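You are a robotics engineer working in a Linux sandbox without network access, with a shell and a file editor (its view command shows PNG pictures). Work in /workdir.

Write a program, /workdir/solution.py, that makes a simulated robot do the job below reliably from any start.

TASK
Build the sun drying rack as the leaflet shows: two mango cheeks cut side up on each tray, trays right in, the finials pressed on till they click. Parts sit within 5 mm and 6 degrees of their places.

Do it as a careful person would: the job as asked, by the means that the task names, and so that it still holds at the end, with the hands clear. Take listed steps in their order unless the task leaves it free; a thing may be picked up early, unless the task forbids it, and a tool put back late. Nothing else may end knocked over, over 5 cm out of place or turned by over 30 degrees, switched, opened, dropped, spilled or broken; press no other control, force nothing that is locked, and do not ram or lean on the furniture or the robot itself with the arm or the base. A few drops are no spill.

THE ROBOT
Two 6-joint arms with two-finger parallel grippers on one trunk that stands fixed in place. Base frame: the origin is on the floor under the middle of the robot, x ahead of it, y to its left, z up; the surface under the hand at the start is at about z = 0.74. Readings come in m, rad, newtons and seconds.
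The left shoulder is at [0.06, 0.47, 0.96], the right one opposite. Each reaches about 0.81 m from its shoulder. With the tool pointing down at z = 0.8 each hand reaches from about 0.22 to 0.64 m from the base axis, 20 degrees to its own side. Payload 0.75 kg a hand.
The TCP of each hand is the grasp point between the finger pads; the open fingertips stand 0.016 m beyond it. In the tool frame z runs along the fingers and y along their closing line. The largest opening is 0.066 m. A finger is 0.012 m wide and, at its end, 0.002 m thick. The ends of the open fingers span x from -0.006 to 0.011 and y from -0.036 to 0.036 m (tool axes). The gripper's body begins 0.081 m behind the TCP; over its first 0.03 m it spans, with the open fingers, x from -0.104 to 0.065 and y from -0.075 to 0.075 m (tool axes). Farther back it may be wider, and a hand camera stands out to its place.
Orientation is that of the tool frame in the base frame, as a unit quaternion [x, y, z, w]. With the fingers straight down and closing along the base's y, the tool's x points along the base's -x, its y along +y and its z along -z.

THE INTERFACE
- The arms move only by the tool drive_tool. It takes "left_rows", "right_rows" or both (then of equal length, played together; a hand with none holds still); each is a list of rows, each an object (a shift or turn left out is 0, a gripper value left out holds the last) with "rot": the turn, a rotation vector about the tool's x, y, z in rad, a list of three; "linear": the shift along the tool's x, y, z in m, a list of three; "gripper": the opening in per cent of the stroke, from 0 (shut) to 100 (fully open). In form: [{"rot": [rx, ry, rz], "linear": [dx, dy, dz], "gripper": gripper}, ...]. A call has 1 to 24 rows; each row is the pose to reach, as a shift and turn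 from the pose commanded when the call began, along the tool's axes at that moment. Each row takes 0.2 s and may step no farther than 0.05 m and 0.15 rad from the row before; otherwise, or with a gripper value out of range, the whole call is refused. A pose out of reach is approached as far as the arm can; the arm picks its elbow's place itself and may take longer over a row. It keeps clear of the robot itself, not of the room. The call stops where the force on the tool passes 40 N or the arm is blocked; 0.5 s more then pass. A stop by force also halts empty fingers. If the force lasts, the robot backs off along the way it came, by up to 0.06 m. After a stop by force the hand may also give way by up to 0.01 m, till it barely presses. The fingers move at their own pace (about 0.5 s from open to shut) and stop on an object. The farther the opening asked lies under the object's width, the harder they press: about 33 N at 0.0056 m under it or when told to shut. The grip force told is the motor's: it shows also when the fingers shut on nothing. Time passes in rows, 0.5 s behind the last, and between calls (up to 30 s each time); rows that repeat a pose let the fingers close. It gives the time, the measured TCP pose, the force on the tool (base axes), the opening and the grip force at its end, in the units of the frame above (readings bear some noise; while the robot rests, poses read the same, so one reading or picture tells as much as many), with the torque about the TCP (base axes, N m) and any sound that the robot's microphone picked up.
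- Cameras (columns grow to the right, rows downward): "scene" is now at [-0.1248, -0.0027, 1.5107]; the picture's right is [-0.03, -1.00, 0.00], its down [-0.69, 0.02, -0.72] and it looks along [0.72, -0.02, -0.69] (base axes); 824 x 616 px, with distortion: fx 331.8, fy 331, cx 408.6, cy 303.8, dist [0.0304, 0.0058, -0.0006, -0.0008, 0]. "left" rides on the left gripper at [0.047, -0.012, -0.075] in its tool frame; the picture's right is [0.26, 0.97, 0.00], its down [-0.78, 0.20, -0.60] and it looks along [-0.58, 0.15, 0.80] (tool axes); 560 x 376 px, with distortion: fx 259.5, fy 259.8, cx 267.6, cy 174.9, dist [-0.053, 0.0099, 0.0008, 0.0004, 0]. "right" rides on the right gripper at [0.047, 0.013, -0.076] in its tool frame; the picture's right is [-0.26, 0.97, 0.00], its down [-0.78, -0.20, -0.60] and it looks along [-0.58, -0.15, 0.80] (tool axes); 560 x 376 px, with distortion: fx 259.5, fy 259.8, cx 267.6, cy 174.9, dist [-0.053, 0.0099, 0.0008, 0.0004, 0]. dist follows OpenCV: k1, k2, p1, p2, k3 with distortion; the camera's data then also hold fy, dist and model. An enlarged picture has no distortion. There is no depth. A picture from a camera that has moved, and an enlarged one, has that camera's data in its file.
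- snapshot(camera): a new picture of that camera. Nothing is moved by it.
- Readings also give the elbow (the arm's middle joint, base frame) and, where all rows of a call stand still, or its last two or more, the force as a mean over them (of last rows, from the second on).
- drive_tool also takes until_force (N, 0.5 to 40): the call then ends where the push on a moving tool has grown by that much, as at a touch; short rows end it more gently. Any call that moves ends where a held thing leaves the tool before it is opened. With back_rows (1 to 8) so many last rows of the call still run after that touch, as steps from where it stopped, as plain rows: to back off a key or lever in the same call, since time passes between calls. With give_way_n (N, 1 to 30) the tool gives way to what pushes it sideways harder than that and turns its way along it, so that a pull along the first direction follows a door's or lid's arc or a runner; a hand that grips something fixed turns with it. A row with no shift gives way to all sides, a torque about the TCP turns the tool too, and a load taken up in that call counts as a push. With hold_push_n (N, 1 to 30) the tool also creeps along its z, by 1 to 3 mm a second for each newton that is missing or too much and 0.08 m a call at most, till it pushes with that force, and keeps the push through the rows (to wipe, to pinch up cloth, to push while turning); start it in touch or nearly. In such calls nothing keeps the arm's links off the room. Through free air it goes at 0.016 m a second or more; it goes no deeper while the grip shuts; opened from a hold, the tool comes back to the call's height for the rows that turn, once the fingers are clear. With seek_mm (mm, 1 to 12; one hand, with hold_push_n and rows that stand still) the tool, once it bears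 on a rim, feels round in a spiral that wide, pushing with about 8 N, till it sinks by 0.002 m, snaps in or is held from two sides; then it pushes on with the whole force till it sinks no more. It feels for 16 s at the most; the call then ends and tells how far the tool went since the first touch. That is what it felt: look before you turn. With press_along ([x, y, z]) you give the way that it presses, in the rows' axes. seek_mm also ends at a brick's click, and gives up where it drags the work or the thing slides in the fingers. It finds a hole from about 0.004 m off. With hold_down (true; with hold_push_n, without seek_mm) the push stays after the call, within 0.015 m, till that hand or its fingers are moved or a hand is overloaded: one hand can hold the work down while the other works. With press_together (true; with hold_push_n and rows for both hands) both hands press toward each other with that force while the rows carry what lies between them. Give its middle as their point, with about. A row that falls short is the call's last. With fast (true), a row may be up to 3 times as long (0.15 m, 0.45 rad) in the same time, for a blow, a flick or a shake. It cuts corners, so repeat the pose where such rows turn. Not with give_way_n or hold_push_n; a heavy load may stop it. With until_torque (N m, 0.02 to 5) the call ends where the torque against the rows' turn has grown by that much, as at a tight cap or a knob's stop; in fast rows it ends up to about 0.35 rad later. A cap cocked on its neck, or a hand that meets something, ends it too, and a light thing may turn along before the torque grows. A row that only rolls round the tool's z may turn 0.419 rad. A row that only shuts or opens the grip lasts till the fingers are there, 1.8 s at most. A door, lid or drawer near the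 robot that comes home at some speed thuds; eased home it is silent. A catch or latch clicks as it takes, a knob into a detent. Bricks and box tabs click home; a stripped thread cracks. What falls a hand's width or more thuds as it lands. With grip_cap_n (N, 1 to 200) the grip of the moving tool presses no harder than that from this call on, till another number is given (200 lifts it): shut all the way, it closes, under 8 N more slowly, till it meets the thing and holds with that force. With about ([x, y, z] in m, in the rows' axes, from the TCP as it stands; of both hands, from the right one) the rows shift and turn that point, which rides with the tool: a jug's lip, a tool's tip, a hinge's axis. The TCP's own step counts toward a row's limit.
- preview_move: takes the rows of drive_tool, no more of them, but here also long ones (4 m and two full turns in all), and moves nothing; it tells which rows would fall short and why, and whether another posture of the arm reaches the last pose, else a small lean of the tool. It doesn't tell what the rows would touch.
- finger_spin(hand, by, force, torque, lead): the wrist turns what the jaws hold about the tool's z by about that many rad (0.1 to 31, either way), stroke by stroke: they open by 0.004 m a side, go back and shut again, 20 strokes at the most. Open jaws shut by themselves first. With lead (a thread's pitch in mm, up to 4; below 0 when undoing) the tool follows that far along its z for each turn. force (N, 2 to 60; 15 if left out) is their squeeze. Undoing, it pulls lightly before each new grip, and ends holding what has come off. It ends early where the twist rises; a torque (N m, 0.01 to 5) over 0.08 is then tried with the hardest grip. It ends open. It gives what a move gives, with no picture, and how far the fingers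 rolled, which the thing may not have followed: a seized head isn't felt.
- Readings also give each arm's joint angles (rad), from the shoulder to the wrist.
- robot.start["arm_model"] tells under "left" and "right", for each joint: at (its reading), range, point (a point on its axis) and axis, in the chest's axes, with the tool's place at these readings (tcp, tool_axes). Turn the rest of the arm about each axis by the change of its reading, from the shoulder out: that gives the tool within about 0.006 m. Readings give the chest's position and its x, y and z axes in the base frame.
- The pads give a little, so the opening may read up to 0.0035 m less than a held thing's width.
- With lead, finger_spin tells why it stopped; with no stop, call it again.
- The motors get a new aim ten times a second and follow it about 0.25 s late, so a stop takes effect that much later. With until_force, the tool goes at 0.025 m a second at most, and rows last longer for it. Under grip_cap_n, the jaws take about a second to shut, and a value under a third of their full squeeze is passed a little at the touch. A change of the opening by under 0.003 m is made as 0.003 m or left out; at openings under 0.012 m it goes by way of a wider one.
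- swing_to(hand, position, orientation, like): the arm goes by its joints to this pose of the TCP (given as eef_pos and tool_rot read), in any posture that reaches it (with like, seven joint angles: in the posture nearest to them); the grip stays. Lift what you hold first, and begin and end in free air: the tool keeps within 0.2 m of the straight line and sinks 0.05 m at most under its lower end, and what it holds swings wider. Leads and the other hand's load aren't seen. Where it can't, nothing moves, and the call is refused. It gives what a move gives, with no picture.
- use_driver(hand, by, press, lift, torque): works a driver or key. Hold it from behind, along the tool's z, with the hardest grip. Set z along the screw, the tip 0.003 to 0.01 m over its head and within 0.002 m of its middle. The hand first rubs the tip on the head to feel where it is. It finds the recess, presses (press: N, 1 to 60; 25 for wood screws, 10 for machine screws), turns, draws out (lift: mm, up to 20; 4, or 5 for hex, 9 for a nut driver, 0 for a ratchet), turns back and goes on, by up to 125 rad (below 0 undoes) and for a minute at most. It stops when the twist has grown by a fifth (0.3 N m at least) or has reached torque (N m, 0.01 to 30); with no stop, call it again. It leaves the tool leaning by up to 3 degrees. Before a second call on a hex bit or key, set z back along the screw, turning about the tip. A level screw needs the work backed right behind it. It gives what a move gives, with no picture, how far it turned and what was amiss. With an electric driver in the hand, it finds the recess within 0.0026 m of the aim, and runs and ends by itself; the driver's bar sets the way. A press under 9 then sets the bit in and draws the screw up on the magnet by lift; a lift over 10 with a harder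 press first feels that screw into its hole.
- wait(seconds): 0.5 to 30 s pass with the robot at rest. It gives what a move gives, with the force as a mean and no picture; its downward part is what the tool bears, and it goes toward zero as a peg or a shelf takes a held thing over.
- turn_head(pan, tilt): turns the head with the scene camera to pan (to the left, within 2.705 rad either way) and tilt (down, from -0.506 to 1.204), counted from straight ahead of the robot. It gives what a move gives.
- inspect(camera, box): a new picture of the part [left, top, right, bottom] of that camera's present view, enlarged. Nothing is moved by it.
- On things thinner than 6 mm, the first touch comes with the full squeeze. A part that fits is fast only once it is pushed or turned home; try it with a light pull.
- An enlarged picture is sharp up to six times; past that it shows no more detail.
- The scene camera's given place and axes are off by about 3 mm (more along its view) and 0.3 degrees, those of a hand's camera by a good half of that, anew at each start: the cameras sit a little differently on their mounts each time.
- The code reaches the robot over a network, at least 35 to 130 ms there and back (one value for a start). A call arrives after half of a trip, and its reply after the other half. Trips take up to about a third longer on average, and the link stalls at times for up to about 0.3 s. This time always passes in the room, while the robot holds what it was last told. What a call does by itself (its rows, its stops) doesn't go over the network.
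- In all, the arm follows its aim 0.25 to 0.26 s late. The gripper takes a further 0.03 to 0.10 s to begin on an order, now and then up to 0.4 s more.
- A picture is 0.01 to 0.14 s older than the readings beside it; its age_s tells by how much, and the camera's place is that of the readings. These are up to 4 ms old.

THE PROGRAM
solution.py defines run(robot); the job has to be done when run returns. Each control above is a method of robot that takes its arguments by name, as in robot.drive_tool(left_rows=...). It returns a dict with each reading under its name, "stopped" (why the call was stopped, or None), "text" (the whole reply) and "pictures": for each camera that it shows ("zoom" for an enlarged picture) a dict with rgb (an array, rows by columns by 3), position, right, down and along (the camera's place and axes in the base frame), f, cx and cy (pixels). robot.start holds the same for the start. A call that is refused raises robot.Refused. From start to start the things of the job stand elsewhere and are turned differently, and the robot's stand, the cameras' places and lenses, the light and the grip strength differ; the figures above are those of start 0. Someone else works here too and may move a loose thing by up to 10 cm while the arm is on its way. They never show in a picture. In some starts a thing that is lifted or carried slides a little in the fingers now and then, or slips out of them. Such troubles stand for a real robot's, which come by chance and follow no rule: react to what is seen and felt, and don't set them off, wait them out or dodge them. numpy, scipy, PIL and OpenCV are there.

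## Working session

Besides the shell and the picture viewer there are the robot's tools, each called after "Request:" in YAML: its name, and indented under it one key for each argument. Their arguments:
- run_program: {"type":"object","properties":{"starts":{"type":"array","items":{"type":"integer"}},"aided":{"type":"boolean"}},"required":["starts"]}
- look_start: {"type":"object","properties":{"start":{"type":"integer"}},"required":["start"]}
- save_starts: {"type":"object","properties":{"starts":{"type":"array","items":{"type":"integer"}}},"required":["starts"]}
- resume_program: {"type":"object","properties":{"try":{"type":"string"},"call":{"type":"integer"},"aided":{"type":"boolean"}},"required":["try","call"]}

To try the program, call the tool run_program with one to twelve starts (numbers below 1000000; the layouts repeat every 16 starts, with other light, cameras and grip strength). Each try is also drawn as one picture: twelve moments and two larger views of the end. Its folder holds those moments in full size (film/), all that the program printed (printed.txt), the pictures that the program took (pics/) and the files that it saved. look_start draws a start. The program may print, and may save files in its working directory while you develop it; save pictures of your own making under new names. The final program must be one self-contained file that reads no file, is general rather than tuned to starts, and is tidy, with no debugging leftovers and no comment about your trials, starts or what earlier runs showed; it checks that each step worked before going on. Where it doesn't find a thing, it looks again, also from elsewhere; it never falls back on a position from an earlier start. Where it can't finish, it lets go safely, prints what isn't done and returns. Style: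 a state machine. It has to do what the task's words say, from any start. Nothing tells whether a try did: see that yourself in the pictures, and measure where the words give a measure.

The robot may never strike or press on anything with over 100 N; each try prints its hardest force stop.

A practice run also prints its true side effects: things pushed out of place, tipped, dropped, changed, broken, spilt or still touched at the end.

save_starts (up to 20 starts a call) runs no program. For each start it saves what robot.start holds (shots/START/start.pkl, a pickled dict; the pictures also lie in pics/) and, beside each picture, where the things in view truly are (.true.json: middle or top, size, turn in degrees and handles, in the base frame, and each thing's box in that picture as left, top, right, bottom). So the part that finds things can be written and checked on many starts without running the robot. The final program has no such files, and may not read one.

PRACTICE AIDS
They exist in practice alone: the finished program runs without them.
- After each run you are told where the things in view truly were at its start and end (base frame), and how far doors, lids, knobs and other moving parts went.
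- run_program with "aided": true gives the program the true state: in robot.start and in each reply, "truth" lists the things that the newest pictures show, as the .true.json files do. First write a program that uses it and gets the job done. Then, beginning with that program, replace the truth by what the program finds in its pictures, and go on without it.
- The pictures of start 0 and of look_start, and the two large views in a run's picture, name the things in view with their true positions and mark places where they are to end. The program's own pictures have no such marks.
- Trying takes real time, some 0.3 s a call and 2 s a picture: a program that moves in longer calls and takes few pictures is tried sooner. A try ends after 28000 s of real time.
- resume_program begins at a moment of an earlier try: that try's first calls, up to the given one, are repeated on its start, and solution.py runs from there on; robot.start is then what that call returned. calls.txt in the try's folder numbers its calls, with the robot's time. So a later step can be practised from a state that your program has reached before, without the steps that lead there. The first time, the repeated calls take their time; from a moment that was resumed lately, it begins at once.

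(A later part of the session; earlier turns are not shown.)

```bash
cd /workdir && cat src/e_world.py
```

```text
# ---------------------------------------------------------------- what stands where

# Spreads of a part's pose: found on the mat, after a fall, left alone, and a ladder's play in the base.
ON_MAT = np.array([0.01, 0.01, 0, 0, 0, 0.1])
FALLEN = np.array([0.01, 0.01, 0.003, 0.05, 0.05, 0.1])
AT_REST = np.array([0.003, 0.003, 0, 0, 0, 0.03])
LEANING = np.array([0.0002, 0.0002, 0, 0.008, 0, 0.002])
TABLE_Z = MAT_Z - 0.008
MARGINS = (0.02, 0.014, 0.009, 0.004)
RING = np.array([rz(turn)[:, 0] for turn in rad(np.arange(0, 360, 45))])
# The first looks: target x, y and z, then the sight line's heading, elevation, length and roll.
SURVEY = {
    "left": ((0.42, 0.16, 0.75, -20, 55, 0.30, 0), (0.42, 0.10, 0.75, -45, 55, 0.30, 25),
             (0.43, 0.01, 0.75, -30, 50, 0.30, -35), (0.53, -0.12, 0.81, -55, 33, 0.36, 10),
             (0.55, 0.02, 0.76, -35, 38, 0.30, -10), (0.45, 0.08, 0.75, -70, 45, 0.26, 35),
             (0.50, 0.16, 0.75, 10, 45, 0.27, -30), (0.55, 0.27, 0.75, -10, 48, 0.32, 0),
             (0.45, 0.28, 0.75, 15, 55, 0.27, 40), (0.33, 0.27, 0.75, 10, 80, 0.36, 20),
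             (0.31, 0.18, 0.75, -50, 65, 0.36, 30), (0.30, 0.05, 0.75, -50, 70, 0.35, 20)),
    "right": ((0.42, -0.28, 0.75, 20, 55, 0.30, 0), (0.41, -0.20, 0.75, 45, 55, 0.30, -25),
              (0.42, -0.08, 0.75, 30, 50, 0.30, 35), (0.46, 0.00, 0.75, 55, 45, 0.35, -10),
              (0.56, -0.06, 0.78, 20, 38, 0.33, 10), (0.56, -0.20, 0.85, 5, 35, 0.31, 20),
              (0.56, -0.21, 0.85, 45, 35, 0.31, -20), (0.57, -0.37, 0.75, 5, 48, 0.36, 0),
              (0.43, -0.37, 0.75, -10, 55, 0.29, -40), (0.39, -0.29, 0.75, -35, 65, 0.36, 40),
              (0.31, -0.27, 0.75, 45, 70, 0.34, -35), (0.31, -0.17, 0.75, 45, 65, 0.35, -25)),
}
# Departures from a wished view, the mildest first: cost, heading, elevation, distance factor, roll, angle off the tool.
VIEW_CHANGES = sorted((abs(turn) / 20 + abs(rise) / 12 + abs(farther - 1) * 4 + abs(roll) / 40 + abs(off - 44) / 16,
                       turn, rise, farther, roll, off)
                      for turn in (0, 12, -12, 25, -25, 40, -40, 60, -60) for rise in (0, 8, -8, 18, -16)
                      for farther in (1, 0.85, 1.2, 1.5) for roll in (0, 25, -25) for off in (44, 34, 54, 24))


def upright(part, spread):
    """A spread that is given along the base frame's axes, in those of the part."""
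    return adjoint(pose(part.T[:3, :3].T)) * spread


class World:
    """Both arms, the parts as last seen, and the looking and path finding that rest on them."""

    def __init__(self, robot):
        self.robot = robot
        self.left, self.right = Arm(robot, "left"), Arm(robot, "right")
        self.parts = []
        self.base = None
        self.rounds = 0

    def other(self, arm):
        return self.left if arm is self.right else self.right

    def holder(self):
        return next((arm for arm in (self.left, self.right) if arm.held), None)

    def all(self, *kinds):
        return [part for part in self.parts if part.kind in kinds]

    def riders(self, part):
        """The cheeks that lie on a tray."""
        return [cheek for cheek in self.all("cheek") if part.kind == "tray"
                and np.all(np.abs(apply(inv(part.T), cheek.at) - [0.0165, 0, 0.008]) < [0.05, 0.055, 0.014])]

    def shift_with_riders(self, part, T):
        """Notes that the part has come to lie at T."""
        motion = T @ inv(part.T)
        for member in (part, *self.riders(part)):
            member.T = motion @ member.T

    def racked(self, *kinds):
        """The parts of these kinds that rest on the base or on one another above it."""
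        return [part for part in self.all(*kinds) if part not in self.left.load and part not in self.right.load
                and np.all(np.abs(apply(inv(self.base.T), part.at)[:2]) < (0.08, 0.09))]

    def loose(self, *kinds):
        """The parts of these kinds that are not yet in the rack or on a tray."""
        stowed = self.racked(*kinds) + [rider for tray in self.all("tray") for rider in self.riders(tray)]
        return [part for part in self.all(*kinds) if part not in stowed]

    def borne(self, part):
        return self.racked(*KIT) if part is self.base else self.riders(part)

    # -- keeping clear

    def gap(self, balls, ignore=()):
        """The least distance from the balls to the table, the room, the leaflet and the parts."""
        (x, y, z), r = balls[:, :3].T, balls[:, 3]
        gaps = [z - TABLE_Z, y + 0.60, np.maximum(x - 0.17, z - 0.90)]
        if self.base:
            behind = (self.base.at[0] + 0.086 + 0.25 * (z - TABLE_Z) - x) * 0.97
            gaps.append(np.maximum(behind, np.abs(y - self.base.at[1]) - 0.25))
        least = (np.min(gaps, 0) - r).min()
        for part in self.parts:
            if part not in ignore:
                least = min(least, part.shape.distance(apply(inv(part.T), balls[:, :3]), r, least))
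        return least

    def room(self, arm, q, opening=None):
        """How much room the arm, and what it holds, has at these joint angles."""
        balls, other = arm.balls(q, opening), self.other(arm).balls()[len(FINGER_BALLS) * 2 - 30:]
        balls = np.concatenate([balls] + [placed(arm.tool(q) @ grip, part.shape.balls) for part, grip in arm.load.items()])
        return min(apart(balls, other) - 0.02, self.gap(balls, arm.load))

    def travel(self, arm, T, opening=None, speed=0.18, has_way=True):
        """Takes the tool to T, round whatever is in the way and slowly where it is tight; the other arm gives way if need be."""
        arm.bias = np.eye(4)
        if arm.joints_for(T) is None:
            raise Trouble(f"the {arm.hand} arm can't reach")
        opening, other = None if arm.held else opening, self.other(arm)
        widest, found = max(opening or 0, arm.opening), None
        if has_way and not other.held and other.miss(self.rest_pose(other)) > 0.03:
            found = self.way(arm, T, widest, MARGINS[:1])
            if not found:
                self.travel(other, self.rest_pose(other), has_way=False)
        found = found or self.way(arm, T, widest, MARGINS)
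        if not found:
            raise Trouble(f"no clear way for the {arm.hand} arm")
        path, margin = found
        log("  way", arm.hand, margin) if margin < MARGINS[0] else None
        arm.follow(arm.paced(path, min(speed, 9 * margin)), opening)

    def way(self, arm, end, opening, margins):
        """Joint angles along the shortest route that keeps the widest possible of the margins, and that margin; or None.

        Near the route's ends, what room they have will do."""
        start, legs, rooms = arm.tool(arm.goal), {}, {}
        ends = [(T[:3, 3], self.room(arm, q, opening) - 0.001) for T, q in ((start, arm.goal), (end, arm.joints_for(end)))]

        def room(q):
            if q.tobytes() not in rooms:
                here, at = self.room(arm, q, opening), arm.tool(q)[:3, 3]
                rooms[q.tobytes()] = 1 if here > min(least + 0.2 * norm(at - spot) for spot, least in ends) else here
            return rooms[q.tobytes()]

        def leg(a, b):
            key = a.tobytes() + b.tobytes()
            if key not in legs:
                qa, qb, legs[key] = arm.goal if a is start else arm.joints_for(a), arm.joints_for(b), []
                if qa is not None and qb is not None:
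                    count = int(np.abs((qb - qa) * [6, 6, 4, 2, 2, 1]).max() / 0.12) + 2
                    legs[key] = arm.line(a, b, arm.grip) or [] if arm.held else list(np.linspace(qa, qb, count))
            return legs[key]

        def clear(path, margin):
            return path and all(room(path[k]) > margin for k in np.argsort(np.arange(1, len(path) + 1) * 0.382 % 1))

        routes = [list(zip([start, *route], [*route, end])) for route in self.routes(arm, start, end)]
        for margin in margins:
            for route in routes:
                if all(clear(leg(*pair), margin) for pair in (route[-1], *route[:-1])):
                    return sum((leg(*pair) for pair in route), []), margin

    def routes(self, arm, start, end):
        """The points that ways from start to end may pass, the shorter ways first: above the two, drawn back, or round a corner."""
        home = -rz(rad(30) * -SIDE[arm.hand])[:, 0]
        offsets = [shift(*(up * EZ + back * way)) for up in (0, 0.025, 0.06, 0.12, 0.2)
                   for back, way in ((0, EX), (0.02, -EX), (0.05, -EX), (0.11, -EX), (0.03, home), (0.11, home))]
        found = [[a @ start, b @ end] for a in offsets for b in offsets]
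        near, far = sorted((start[:3, 3], end[:3, 3]), key=lambda point: point[0])
        corner = pose(between(start, end, 0.5)[:3, :3], (near[0], far[1], max(near[2], far[2])))
        found += [[shift(z=min(a[2, 3], 0.06)) @ start, a @ corner, a @ end] for a in offsets]
        found += [[a @ start, a @ corner, shift(z=min(a[2, 3], 0.06)) @ end] for a in offsets]
        found += [[shift(z=up) @ start, self.rest_pose(arm), shift(z=up) @ end] for up in (0, 0.04, 0.1) if not arm.held]
        return sorted(found, key=lambda route: norm(np.diff([T[:3, 3] for T in (start, *route, end)], axis=0), axis=1).sum()
                      + 0.01 * norm(route[0] - start) + 0.01 * norm(route[-1] - end))

    @staticmethod
    def rest_pose(arm):
        side = SIDE[arm.hand]
        return pose(fingers(-25 * side, 15), (0.34, 0.36 * side, 1.02))

    def rest(self, arm):
        if not arm.held and arm.miss(self.rest_pose(arm)) > 0.03:
            self.travel(arm, self.rest_pose(arm))

    # -- looking

    def picture(self, arm, around=None):
        """A picture from the arm's camera, enlarged to the points around if they are given."""
        camera = arm.tool() @ arm.mount()
        if around is None:
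            reply = ask(self.robot, "snapshot", camera=arm.hand)
        else:
            lens = View(arm.lens, camera, np.zeros(3))
            uv, size = lens.project(around), np.array([lens.width, lens.height])
            half = size * np.clip((np.ptp(uv, axis=0) / size).max() + 0.06, 0.25, 1) / 2
            middle = np.clip((uv.min(0) + uv.max(0)) / 2, half, size - half)
            reply = ask(self.robot, "inspect", camera=arm.hand, box=np.r_[middle - half, middle + half].tolist())
        view = View(next(iter(reply["pictures"].values())), camera, arm.white)
        view.arm, view.q = arm, arm.q
        self.mask_hands(view, arm, arm.tool(), arm.opening)
        return view

    def mask_hands(self, view, arm, tool, opening):
        other = self.other(arm)
        view.cover_fingers(tool, opening)
        view.cover_fingers(other.tool(), other.opening, 0.0015)
        for *centre, r in other.balls()[2 * len(FINGER_BALLS):]:
            view.cover(centre + 0.8 * r * np.array([(x, y, z) for x in (-1, 1) for y in (-1, 1) for z in (-1, 1)]), 0)

    @staticmethod
    def aimed(arm, target, heading, elevation, distance, roll=0.0, off_axis=42.0):
        """The tool pose that shows the target between the fingers, seen along heading from elevation (degrees)."""
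        sight = fingers(heading, 90 - elevation, roll)
        R = sight @ ry(rad(off_axis))
        return pose(R, target - distance * sight[:, 2] - R @ MOUNT[arm.hand][:3, 3])

    def viewpoint(self, arm, points, heading, elevation, distance):
        """A clear tool pose, near the wished sight line, from which most of the points show."""
        target = (points.min(0) + points.max(0)) / 2
        lens = View(arm.lens, np.eye(4), np.zeros(3))
        lens.cover_fingers(inv(MOUNT[arm.hand]), STROKE)
        others = self.other(arm).balls()
        best, least = None, np.inf
        for cost, turn, rise, farther, roll, off_axis in VIEW_CHANGES:
            if cost >= least:
                break
            T = self.aimed(arm, target, heading + turn, elevation + rise, distance * farther, roll, off_axis)
            q = arm.joints_for(T)
            if q is None or q[2] < 0.55 or q[4] < 0.25:
                continue
            lens.T = T @ arm.mount()
            shown, eye = lens.sees(points, 12), lens.T[:3, 3]
            if cost + 12 * (1 - shown.mean()) >= least or self.room(arm, q, STROKE) < 0.016:
                continue
            way = points - eye
            along = np.clip((others[:, :3] - eye) @ way.T / (way * way).sum(1), 0, 0.97)
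            shown &= (norm(eye + along[..., None] * way - others[:, None, :3], axis=2) > others[:, 3:]).all(0)
            for part in self.parts:
                back = inv(part.T)
                shown &= ~part.shape.hides(apply(back, points - 0.05 * way), apply(back, eye))
            if cost + 12 * (1 - shown.mean()) < least:
                best, least = T, cost + 12 * (1 - shown.mean())
        if best is None:
            raise Trouble(f"the {arm.hand} hand finds no place to look from")
        return best

    def look_at(self, arm, points, heading, elevation, distance):
        """Brings the camera to the points; heading is counted from the rack's own front to back."""
        if arm.held:
            raise Trouble(f"the {arm.hand} hand is not free to look")
        heading += np.degrees(yaw_of(self.base.T))
        self.travel(arm, self.viewpoint(arm, points, heading, elevation, distance), STROKE)

    def locate(self, views, free=None):
        """Fits the views to the scene and the free parts to the views, and corrects the arms by that.

        Where the first of the free parts fits badly, a wider search is tried. Returns how much of its outline shows,
        and the share of that which was found."""
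        free, bodies, results = free or {}, self.parts + views, []
        start, leaning = [body.T for body in bodies], {ladder: LEANING for ladder in self.racked("ladder")}
        anchors = [view.arm.camera_by(view.arm.errors, view.q) for view in views]
        for slack, reaches, handicap in ((1, (5,), 0), (4, (18, 5), 0.06)):
            for body, T in zip(bodies, start):
                body.T = T
            for reach in reaches:
                shares = fit(views, self.parts, {**leaning, **{part: slack * s for part, s in free.items()}},
                             reach=reach, borne=self.borne, anchors=anchors)
            count, share = shares[next(iter(free))] if free else (0, 1)
            results.append((share - handicap, count, share, [body.T for body in bodies]))
            if share > 0.85 or count < 15:
                break
        _, count, share, poses = max(results, key=lambda result: result[0])
        log("   fits", [(r[1], round(float(r[2]), 2)) for r in results]) if len(results) > 1 else None
        for body, T in zip(bodies, poses):
            body.T = T
        for view in views:
            arm = view.arm
            arm.learn(view)
            arm.calibrate()
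            if view.q is arm.q:
                arm.bias = view.T @ inv(arm.camera_by(arm.errors, arm.q))
        return count, share

    def look_round(self):
        """Pictures of the whole mat from both hands, each time from somewhat different places."""
        views, turn = [], (0, 14, -14)[self.rounds % 3]
        self.rounds += 1
        for arm in (self.left, self.right):
            self.travel(arm, self.rest_pose(arm), STROKE)
        for arm in (self.left, self.right):
            for *target, heading, elevation, distance, roll in SURVEY[arm.hand]:
                with suppress(Trouble):
                    if self.base:
                        self.look_at(arm, target + 0.04 * RING, heading + turn, elevation, distance)
                    else:
                        self.travel(arm, self.aimed(arm, target, heading + turn, elevation, distance, roll))
                    views.append(self.picture(arm))
            self.rest(arm)
        return views

    def survey(self):
        """Looks over the mat with both hands, calibrates the arms and finds every part."""
        self.parts, self.base = [], None
        views = self.look_round()
        whites = {arm: np.median([view.white for view in views if view.arm is arm], 0) for arm in (self.left, self.right)}
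        for view in views:
            view.white = view.arm.white = whites[view.arm]
        self.adjust_on_spots(views)
        self.find_furniture(views)
        self.find_loose(views, ON_MAT)
        for reach in (6, 4, 3):
            sway = np.concatenate([np.kron([view.arm is self.left, view.arm is self.right],
                                           view.arm.sway(view.q) * ERROR_SPREAD) for view in views])
            shares = fit(views, self.parts, {part: ON_MAT for part in self.parts}, (0.0005, 0.002), reach,
                         shared=sway @ sway.T)
            self.recalibrate(views)
        self.parts = [part for part in self.parts if shares[part][1] > 0.3 or part.kind not in KIT]

    def recalibrate(self, views):
        for arm in (self.left, self.right):
            arm.sightings = []
        for view in views:
            view.arm.learn(view)
        for arm in (self.left, self.right):
            arm.calibrate()
        for view in views:
            view.T = view.arm.camera_by(view.arm.errors, view.q)

    def adjust_on_spots(self, views):
        """Solves for the arms' errors and the places of the finials and cheeks together, view by view."""
        arms, marks, seen = (self.left, self.right), [], []

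        def misses(x):
            errors, places = dict(zip(arms, x[:24].reshape(2, 12))), x[24:].reshape(-1, 2)
            out = [x[:24] / np.tile(ERROR_SPREAD, 2) / 2]
            for view, which, uv in seen:
                points = np.c_[places[which], [marks[k][1][2] for k in which]]
                out.append((view.pixels(apply(inv(view.arm.camera_by(errors[view.arm], view.q)), points)) - uv).ravel())
            return np.concatenate(out)

        for view in views:
            view.T = view.arm.camera_by(view.arm.errors, view.q)
            found = spots(view)
            if not found:
                continue
            which = self.match(found, marks, 0.05)
            for k, spot in enumerate(found):
                if which[k] is None:
                    which[k] = len(marks)
                    marks.append(spot)
            seen.append((view, which, view.project([place for _, place, _ in found])))
            x = np.concatenate([arm.errors for arm in arms] + [place[:2] for _, place, _ in marks])
            x = least_squares(misses, x, loss="cauchy", f_scale=2, x_scale=0.01, max_nfev=25).x
            for arm, errors in zip(arms, x[:24].reshape(2, 12)):
                arm.errors = errors
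            for mark, place in zip(marks, x[24:].reshape(-1, 2)):
                mark[1][:2] = place
        for view in views:
            view.T = view.arm.camera_by(view.arm.errors, view.q)

    @staticmethod
    def match(found, marks, reach):
        """For each spot the index of its mark, or None, under the common shift that explains most of them."""
        if not marks:
            return [None] * len(found)
        apart = np.array([[mark[1] - spot[1] + (mark[0] != spot[0]) for mark in marks] for spot in found])
        shifts = [np.zeros(3)] + [d for d in apart.reshape(-1, 3) if norm(d) < reach]
        best = min(shifts, key=lambda d: np.minimum(norm(apart - d, axis=2).min(1), 0.018).sum() + 0.25 * norm(d))
        return [int(d.argmin()) if d.min() < 0.018 else None for d in norm(apart - best, axis=2)]

    def find_furniture(self, views):
        """Finds what stays where it is: the base, the mat and the ladders' holders."""
        self.find_large(views, "ladder", 2, ON_MAT)
        self.find_large(views, "base", 1, ON_MAT)
        if not self.all("base"):
            raise Trouble("the base was not found")
        self.base = self.all("base")[0]
        self.parts.append(Part("mat", self.base.T))
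        for ladder in self.all("ladder"):
            self.parts.append(Part("holder", shift(z=MAT_Z - ladder.at[2]) @ ladder.T))

    def missing(self):
        return [kind for kind, count in KIT.items() if len(self.all(kind)) < count]

    def find_loose(self, views, spread):
        """Looks in the views for the parts that are missing."""
        for kind in self.missing():
            if kind in PATTERNS:
                self.find_large(views, kind, KIT[kind], spread)
        for view in views:
            for kind, place, yaw in spots(view) if self.missing() else ():
                sight = (place - view.T[:3, 3]) / norm(place - view.T[:3, 3])
                known = any(norm(np.cross(part.middle - place, sight)) < 0.018 for part in self.all(kind))
                if kind in self.missing() and not known and place[0] < self.base.at[0] + 0.11:
                    self.confirm(views, kind, self.small_poses(kind, place, sight, yaw), spread)

    def small_poses(self, kind, place, sight, yaw):
        """The poses that a small part may have if it shows at place on this sight line, in groups, the usual ones first."""
        yield [self.resting(kind, planar(*place, yaw))]
        if kind == "finial":
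            lying = [planar(*place, turn) @ pose(ry(np.pi / 2)) @ shift(z=-0.01) for turn in rad(np.arange(0, 360, 45))]
            yield [self.resting(kind, T) for T in lying]
        yield [self.resting(kind, planar(*(place + sight * up / sight[2]), yaw)) for up in (0.012, 0.024)]

    def resting(self, kind, T):
        """The pose that a part takes when it is let down from T onto the low things under it."""
        middle, points = apply(T, SHAPES[kind].middle), apply(T, SHAPES[kind].skin())
        heights = TABLE_Z + np.arange(0.0005, 0.04, 0.001)
        columns = points[:, None] * [1, 1, 0] + heights[:, None] * EZ
        solid = sum((part.shape.holds(apply(inv(part.T), columns)) for part in self.parts
                     if norm(part.middle - middle) < part.shape.reach + SHAPES[kind].reach), 0 * columns[..., 0])
        floor = np.where(solid, heights + 0.0005, TABLE_Z if self.base else MAT_Z).max(1)
        a, b, up = linprog(EZ, -np.c_[(points - middle)[:, :2], np.ones(len(points))], points[:, 2] - floor,
                           bounds=[(-0.5, 0.5), (-0.5, 0.5), (None, None)]).x
        return shift(*middle + up * EZ) @ twist([0, 0, 0, np.arctan(b), -np.arctan(a), 0]) @ shift(*-middle) @ T

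    def find_large(self, views, kind, count, spread):
        for T in search(views, kind, count + 2):
            if len(self.all(kind)) < count and all(norm(part.at[:2] - T[:2, 3]) > 0.03 for part in self.all(kind)):
                if kind == "ladder":
                    self.confirm(views, kind, [[T, T @ planar(0, 0, 0, np.pi)]], spread)
                else:
                    self.confirm(views, kind, [[T], [self.resting(kind, T)]][:1 + (spread is FALLEN)], spread)

    def confirm(self, views, kind, groups, spread):
        """Fits the guessed poses to the pictures, group by group, and keeps the best one if its edges are really there."""
        best, most = None, 0.58
        for group in groups:
            for part in (Part(kind, T) for T in group):
                near = sorted(views, key=lambda view: -view.sees(apply(part.T, part.shape.points)).mean())[:6]
                for reach in (14, 8, 4):
                    free = {part: upright(part, spread)}
                    count, share = fit(near, self.parts + [part], free, (0.0002, 0.0005), reach, [part])[part]
                log("  guess", part.kind, mm(part.T), count, np.round(share, 2))
                if count > 25 and share > most:
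                    best, most = part, share
            if most > 0.88:
                break
        self.parts += [best] if best else []

    def look_again(self, lost):
        """Looks for missing parts round where the lost ones were last seen, or over the whole mat if there are none."""
        views = [] if lost else self.look_round()
        for arm in (self.left, self.right) if lost else ():
            near = np.mean([part.at for part in lost], 0)
            self.rest(self.other(arm))
            with suppress(Trouble):
                views += self.views_from_home(arm, np.r_[np.r_[near[:2], MAT_Z] + 0.09 * RING, corners(lost[0])], (-20, 20))
        if not views:
            raise Trouble("no hand gets to look")
        for view in views:
            self.locate([view])
        self.find_loose(views, FALLEN)
        for part in lost:
            if part.kind in self.missing():
                self.confirm(views, part.kind, [[T] for T in (part.T, *part.origins)], FALLEN)

    def views_from_home(self, eye, points, turns=(0,)):
        """Pictures of points on the mat, taken from the side of the arm's shoulder."""
        heading = np.degrees(np.arctan2(*(points.mean(0) - shoulder(eye.hand))[1::-1]))
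        return self.views_of(eye, points, [(heading + turn, 50, 0.32) for turn in turns])

    def views_of(self, eye, points, sights):
        """Pictures of the points from each of the sights, or from where the camera is if there are none."""
        views = []
        for sight in sights or [None]:
            if sight:
                self.look_at(eye, points, *sight)
            views.append(self.picture(eye, points))
        return views
```

```bash
cd /workdir && cat src/f_skills.py
```

```text
# ---------------------------------------------------------------- handling parts

# The spread of a part's pose between the pads (tool axes); a finial turns there most easily.
PADS = shift(0.002, 0, 0.010)
IN_HAND = {kind: np.array([0.003, 0.0015, 0.003, 0.03, 0.25 if kind == "finial" else 0.06, 0.03]) for kind in KIT}
GRIP_FORCE = {"cheek": 4}
FULL_FORCE = 200
# The least bend of the elbow that leaves reach for corrections.
ELBOW_AT_GOAL = 0.64


class Grasp:
    """A tool pose in a part's frame: point lies depth behind the fingertips and below their middle line (all in mm)."""

    def __init__(self, point, R, depth, width, cost=0.0, slack=14, below=0):
        self.T = pose(R, np.array(point) / 1000) @ shift(-0.002 - below / 1000, 0, depth / 1000 - 0.016)
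        self.width, self.cost = width / 1000, cost
        self.opening = min(STROKE, (width + slack) / 1000)


def make_grasps():
    leans = [(lean, spin) for lean in range(-60, 61, 5) for spin in (0, 180)]
    return {
        "pin": [Grasp((-46, 0, 175), fingers(yaw, lean), 7, 7.4, abs(lean - 40) / 40 + abs(yaw - 20) / 60)
                for yaw in range(0, 61, 10) for lean in range(30, 76, 5)],
        "rung": [Grasp((0, 0, 154), fingers(0, lean, spin), 11, 14, abs(lean) / 60) for lean, spin in leans],
        "tray": [Grasp((-57.5, 0, 11), fingers(0, lean, spin), 6 - abs(lean) / 30, 20, abs(lean - 20) / 100 + spin / 400)
                 for lean, spin in leans],
        "cheek": [Grasp((x, 0, 20), fingers(0, lean, spin), 8, width, abs(lean) / 40 + abs(x) / 10, 12)
                  for x, width in ((0, 42), (13, 41), (-13, 41), (22, 37), (-22, 37)) for lean, spin in leans
                  if not x or lean % 15 == 0],
        "roof": [Grasp((0, 0, 21), fingers(yaw, lean, spin), 7 - abs(lean) / 30, width, abs(lean) / 100, 12)
                 for lean, spin in leans for yaw, width in ((0, 48), (90, 13))],
        "finial": [Grasp((0, 0, 13.5), fingers(yaw, lean), 6 - lean / 30, 20, lean / 60)
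                   for yaw in range(0, 360, 15) for lean in (0, 15, 30, 40, 45, 50, 54, 57, 66, 75)],
        "tray front": [Grasp((-69.5, 0, 9), fingers(yaw, lean), 0, 0, abs(lean - 60) / 30 + abs(yaw) / 40, 0, -5)
                       for yaw in range(-30, 31, 15) for lean in range(45, 81, 5)],
        "finial top": [Grasp((0, 0, 20), fingers(yaw, lean), 0, 0, abs(lean - 45) / 30, 0, 6)
                       for yaw in range(0, 360, 15) for lean in (35, 45, 52, 58, 63, 68)],
    }


GRASPS = make_grasps()
Plan = namedtuple("Plan", "cost arm grasp here there")


def strain(q):
    """A cost for postures that are nearly stretched or have a nearly straight wrist."""
    return max(0, 0.8 - q[2]) * 6 + max(0, 0.3 - q[4]) * 6


def footprint(image, shape, T, corner):
    """Draws what the shape at T covers from above into a map with that corner."""
    cells = (apply(T, shape.points)[:, :2] - corner) / MAP_STEP
    return cv2.fillConvexPoly(image, cv2.convexHull(np.round(cells[:, ::-1]).astype(np.int32)), 1)


class Hands(World):
    """Picking up, carrying, watching and putting down."""

    # -- choosing how

    def reach_cost(self, arm, part, T, grasp, elbow=0.5):
        """What it costs to hold the part by the grasp at T and above it, with the elbow bent that much; may be infinite."""
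        qs = []
        for up in (0, 0.025):
            qs.append(arm.joints_for(shift(z=up) @ T @ grasp.T))
            if qs[-1] is None or qs[-1][2] < elbow or np.any((qs[-1] < JOINT_LOW + 0.12) | (qs[-1] > JOINT_HIGH - 0.04)):
                return np.inf
        balls = arm.balls(qs[0], grasp.opening)
        body, moving = balls[2 * len(FINGER_BALLS):], (part, *self.riders(part))
        gap = min(self.gap(body, moving), part.shape.distance(apply(inv(T), body[:, :3]), body[:, 3], 1),
                  self.gap(balls, (*moving, *self.all("mat"))) + 0.003)
        return max(strain(q) for q in qs) + max(0, 0.010 - gap) * 100 if gap > 0.002 else np.inf

    def options(self, part, T, grasps=None, elbow=0.5):
        """Every way to hold the part at T, the cheapest first."""
        plans = (Plan(grasp.cost + self.reach_cost(arm, part, T, grasp, elbow), arm, grasp, T, T)
                 for arm in (self.right, self.left) for grasp in grasps or GRASPS[part.kind])
        return sorted((plan for plan in plans if plan.cost < np.inf), key=lambda plan: plan.cost)

    def cheapest(self, part, plans, T):
        """The cheapest of the plans whose hold also serves with the part at T and on the way between, or None."""
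        best, least = None, np.inf
        for cost, arm, grasp, here, _ in plans:
            for there in part.like_poses(T) if cost < least else ():
                turn = abs(yaw_of(inv(here) @ there))
                total = cost + 0.1 * turn + self.reach_cost(arm, part, there, grasp) if turn < rad(170) else np.inf
                if (total < least and arm.line(*(shift(z=0.025) @ P @ grasp.T for P in (here, there)), inv(grasp.T))
                        and all(self.approach(arm, part, P, grasp) is not None for P in (here, there))):
                    best, least = Plan(total, arm, grasp, here, there), total
        return best

    def plan(self, part, goal, grasps=None):
        """How to take the part from where it is (there) to the goal (here) in one grip, or None."""
        return self.cheapest(part, self.options(part, goal, grasps, ELBOW_AT_GOAL), part.T)

    def free_places(self, part, turn_step, towards, keep_off=(), margin=0.012):
        """Clear poses on the mat for the part, those that lie on the way from it towards a point first."""
        taken = 1 - footprint(np.zeros(MAP_SIZE, np.uint8), SHAPES["mat"], self.base.T, MAP_CORNER)
        for other in (*self.parts, *keep_off):
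            if other is not part and other.kind != "mat":
                footprint(taken, other.shape, other.T, MAP_CORNER)
        clear = cv2.distanceTransform(1 - taken, cv2.DIST_L2, 5) * MAP_STEP
        found = []
        for yaw in yaw_of(self.base.T) + rad(np.arange(0, 360 / part.symmetry, turn_step)):
            outline = footprint(np.zeros((121, 121), np.uint8), part.shape, planar(0, 0, 0, yaw), -60 * MAP_STEP)
            cells = cv2.erode(clear, outline).reshape(26, 10, 52, 10).transpose(0, 2, 1, 3).reshape(26, 52, 100)
            for i, j in np.argwhere(cells.max(2) >= margin):
                at = MAP_CORNER + MAP_STEP * (np.array([i, j]) * 10 + divmod(cells[i, j].argmax(), 10))
                detour = norm(at - part.at[:2]) + 1.5 * norm(at - towards[:2])
                found.append((detour - 8 * min(cells[i, j].max(), 0.03), planar(*at, MAT_Z, yaw)))
        return [T for _, T in sorted(found, key=lambda item: item[0])]

    def stopover(self, part, goal, grasps=None, suits=lambda first, second: True):
        """Plans from where the part is to a free spot where it can change grips, and from the goal back to that spot."""
        starts, ends, found = self.options(part, part.T, grasps), self.options(part, goal, grasps, ELBOW_AT_GOAL), []
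        perches = [roof.T @ shift(0, y, 0.009) for roof in self.racked("roof") for y in (0.065, -0.065) if part.kind == "finial"]
        for spot in self.free_places(part, 30, goal[:3, 3]) + perches:
            second = self.cheapest(part, ends, spot)
            first = second and self.cheapest(part, [plan for plan in starts if suits(plan, second)], spot)
            if first:
                found.append((first.cost + second.cost + 0.05 * len(found), first, second))
                if len(found) > 10:
                    break
        if not found:
            raise Trouble(f"no way to bring the {part.kind} to its place", part)
        return min(found, key=lambda item: item[0])[1:]

    # -- taking and leaving

    def fetch(self, part, goal):
        """Lifts the part with a grip that serves at the goal, after setting it down once if it needs that."""
        plan = self.plan(part, goal)
        if not plan:
            self.move(part, self.stopover(part, goal)[0])
            plan = self.plan(part, goal)
        if not plan:
            raise Trouble(f"no grip on the {part.kind} serves")
        part.T = plan.there
        self.pick(plan.arm, part, plan.grasp)
        self.lift(plan.arm, 0.028)
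        return plan.arm

    def move(self, part, plan):
        self.pick(plan.arm, part, plan.grasp)
        self.lift(plan.arm, 0.028)
        self.set_down(plan.arm, plan.there)

    def move_aside(self, parts, keep_off):
        """Sets one of the parts down on a free place."""
        for allowance in (1, np.inf):
            for part in parts:
                starts = self.options(part, part.T)
                for spot in self.free_places(part, 45, part.at, keep_off)[:150] if starts else ():
                    plan = self.cheapest(part, starts, spot)
                    if plan and plan.cost < starts[0].cost + allowance:
                        return self.move(part, plan)
        raise Trouble(f"a {parts[0].kind} can't be moved out of the way")

    def approach(self, arm, part, T, grasp):
        """The pose that the fingers come from to the part at T: back along the tool and above it. None if there is no room."""
        tool, ignore = T @ grasp.T, (part, *self.riders(part), *self.all("mat"))
        for up, back in ((0.016, 0.026), (0.03, 0.01), (0.006, 0.035), (0.035, 0), (0.024, 0)):
            near = shift(z=up) @ tool @ shift(z=-back)
            path = arm.line(near, tool)
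            if path and min(self.gap(arm.balls(q, grasp.opening), ignore) for q in path) > -0.002:
                return near

    def pick(self, arm, part, grasp):
        """Closes the fingers on the part, after one more look from close by."""
        near = self.approach(arm, part, part.T, grasp)
        if near is None:
            raise Trouble(f"no room to reach the {part.kind}")
        self.make_way(arm, part.T @ grasp.T)
        self.travel(arm, near, grasp.opening)
        log("pick", part.kind, arm.hand, "grasp", mm(grasp.T))
        self.recheck(part, self.picture(arm))
        T = part.T @ grasp.T
        arm.slide(between(T, arm.tool(arm.goal), 0.5), 0.05)
        arm.settle(between(T, arm.tool(arm.goal), 1), 0.002, tries=1)
        arm.slide(T, 0.03)
        arm.settle(T, 0.002, tries=2)
        log("  at grasp", mm(inv(T) @ arm.tool()))
        self.close_on(arm, part, grasp)

    def close_on(self, arm, part, grasp):
        """Shuts the fingers and notes how the part lies in them: they centre it and turn it along their pads."""
        riders = {rider: inv(part.T) @ rider.T for rider in self.riders(part)}
        arm.set_fingers(0, GRIP_FORCE.get(part.kind, FULL_FORCE))
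        log("  closed", arm.opening, arm.reply[arm.hand + "_gripper_force"], mm(inv(part.T @ grasp.T) @ arm.tool()))
        if abs(arm.opening + 0.0015 - grasp.width) > 0.004:
            arm.set_fingers(grasp.opening)
            raise Trouble(f"the fingers missed the {part.kind}", part, *riders)
        grip = twist(untwist(inv(arm.tool()) @ part.T @ grasp.T) * [1, 0, 1, 0.5, 1, 0.5]) @ inv(grasp.T)
        arm.load, arm.width = {part: grip, **{rider: grip @ T for rider, T in riders.items()}}, arm.opening
        part.origins, arm.grasp, arm.sound = [part.T], grasp, ""
        arm.carry_along()

    def make_way(self, arm, T):
        """Sends the other arm to rest if it is near the arm with its tool at T."""
        q = arm.joints_for(T)
        if q is not None and apart(arm.balls(q, STROKE), self.other(arm).balls()) < 0.07:
            self.rest(self.other(arm))

    @staticmethod
    def move_held(arm, T, speed=0.05, **options):
        """Moves the held part straight to T."""
        arm.slide(T @ inv(arm.grip), speed, **options)

    def lift(self, arm, height):
        self.move_held(arm, shift(z=height) @ arm.tool(arm.goal) @ arm.grip)

    def carry(self, arm, T):
        self.make_way(arm, T @ inv(arm.grip))
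        self.travel(arm, T @ inv(arm.grip), speed=0.11)

    def lower(self, arm, T, onto=None):
        """Carries the held part over T, checks the grip and the part that it goes onto, and lowers it till it bears."""
        self.carry(arm, shift(z=0.02) @ T)
        view = self.picture(arm)
        self.measure(arm, [view], {})
        if onto:
            T = inv(onto.T) @ T
            self.recheck(onto, view)
            T = onto.T @ T
        self.move_held(arm, shift(z=0.006) @ T, 0.04)
        arm.settle(shift(z=0.006) @ T @ inv(arm.grip), 0.0015, arm.grip)
        self.move_held(arm, shift(z=-0.0005) @ T, 0.025, free=False)
        log("  lowered", mm(inv(T) @ arm.held.T), arm.reply[arm.hand + "_wrist_force"])

    def put_down(self, arm, T, onto=None):
        part = arm.held
        self.lower(arm, T, onto)
        self.release(arm, planar(*part.at[:2], T[2, 3], yaw_of(part.T)))
        self.recheck(part, self.picture(arm))
        log("  put", mm(inv(T) @ part.T))

    def set_down(self, arm, T):
        if T[2, 3] < MAT_Z + 0.01:
            self.check_bare(self.other(arm), arm.held, T)
        self.put_down(arm, T)

    def put_back(self, arm):
        """Sets the held part down where it was taken from, or else on a free place that this grip can reach."""
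        part, grasp = arm.held, copy(arm.grasp)
        grasp.T = inv(arm.grip)
        spots = [T for T in part.origins if tilt_of(T) < 0.05 and T[2, 3] < MAT_Z + 0.003]
        spots += [T for spot in self.free_places(part, 30, part.at) for T in part.like_poses(spot)]
        part.origins = []
        for T in spots:
            if self.reach_cost(arm, part, T, grasp, 0.6) < np.inf and arm.line(arm.tool(), shift(z=0.02) @ T @ grasp.T, arm.grip):
                return self.set_down(arm, T)
        raise Trouble(f"there is no place to set the {part.kind} down")

    def recheck(self, part, view, doubt=1.0):
        """Touches up the place of a part that lies at rest, and makes sure that it is still there."""
        before, riders = part.T, self.riders(part)
        count, share = self.locate([view], {part: upright(part, doubt * AT_REST), **{rider: AT_REST / 3 for rider in riders}})
        log("  recheck", self.robot.n, part.kind, count, round(share, 2), mm(inv(before) @ part.T))
        if share < (0.5 if part.is_at(before, 0.005, 10) else 0.75) and count >= 12:
            raise Trouble(f"the {part.kind} is not where it was", part, *riders)

    def check_bare(self, eye, part, T):
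        """Makes sure that nothing has come to lie on the mat where the part is to stand at T."""
        cells = np.argwhere(footprint(np.zeros(MAP_SIZE, np.uint8), part.shape, T, MAP_CORNER))
        points = np.c_[MAP_CORNER + MAP_STEP * cells, np.full(len(cells), MAT_Z)]
        try:
            view = self.views_from_home(eye, corners(part, T))[0]
        except Trouble:
            return
        self.locate([view])
        for known in self.all("base", *KIT):
            view.cover(corners(known), 0.004)
        strange = points[view.sees(points) & (norm(view.colours_at(view.project(points))[:, 1:], axis=1) > 0.22)]
        log("  bare", self.robot.n, len(points), view.sees(points).sum(), len(strange))
        if len(strange) > 25:
            suspects = [other for other in self.loose(*KIT) if other is not part and norm(other.at - strange.mean(0)) < 0.17]
            raise Trouble("something has been moved", *suspects)

    def release(self, arm, T, slack=0.008):
        """Leaves the held part at T: opens the fingers a little and draws them off."""
        self.shift_with_riders(arm.held, T)
        arm.load = {}
        arm.set_fingers(min(STROKE, arm.width + slack), FULL_FORCE)
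        self.back_off(arm, (0.016, 0.022), (0.026, 0.005), (0.006, 0.03))

    @staticmethod
    def back_off(arm, *steps, **options):
        """Takes the first of the steps (up, and back along the tool) that is in reach."""
        for up, back in steps:
            away = shift(z=up) @ arm.tool() @ shift(z=-back)
            if arm.line(arm.tool(arm.goal), away):
                return arm.slide(away, 0.05, **options)

    # -- watching

    def measure(self, arm, views, free):
        """Fits what the arm holds to the views. With nothing else free, the grip is only touched up."""
        part, before = arm.held, arm.held.T
        arm.carry_along()
        spread = adjoint(inv(arm.grip) @ PADS) * IN_HAND[part.kind] * (1 if free else 0.2)
        count, share = self.locate(views, {part: spread, **free})
        arm.note_load(arm.load)
        log("  measure", self.robot.n, count, round(share, 2), "moved", mm(inv(before) @ part.T), "bias", mm(inv(arm.tool()) @ inv(arm.bias) @ arm.tool()), *(("base", mm(inv(self.all("mat")[0].T) @ self.base.T)) if free else ()))
        if share < 0.35 and count > 20:
            raise Trouble(f"the {part.kind} is not seen in the fingers")

    def watch(self, arm, points, sights=()):
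        """Measures how the held part lies, with its own hand's camera and the other one's; from new sights, the rack too."""
        views = self.views_of(self.other(arm), points, sights) + [self.picture(arm)]
        self.measure(arm, views, {part: AT_REST / 3 for part in (self.base, *self.riders(arm.held)) if sights})

    def align(self, arm, onto, place, points, within, about, height=1.0):
        """Brings the held part, or the frame about in it, to a place that is counted from the part onto."""
        miss = 0
        for _ in range(5):
            self.move_held(arm, onto.T @ place)
            arm.settle(onto.T @ place @ inv(arm.grip), 0.7 * within, arm.grip @ about, height=height)
            self.watch(arm, points)
            log("  align", mm(inv(onto.T @ place) @ arm.held.T), [mm(inv(self.base.T) @ l.T) for l in self.racked("ladder")])
            before, miss = miss, arm.miss(onto.T @ place @ inv(arm.grip), arm.grip @ about, height)
            if miss < within:
                break
            if min(before, miss) > 0.0045:
                raise Trouble(f"something holds up the {arm.held.kind}")
```

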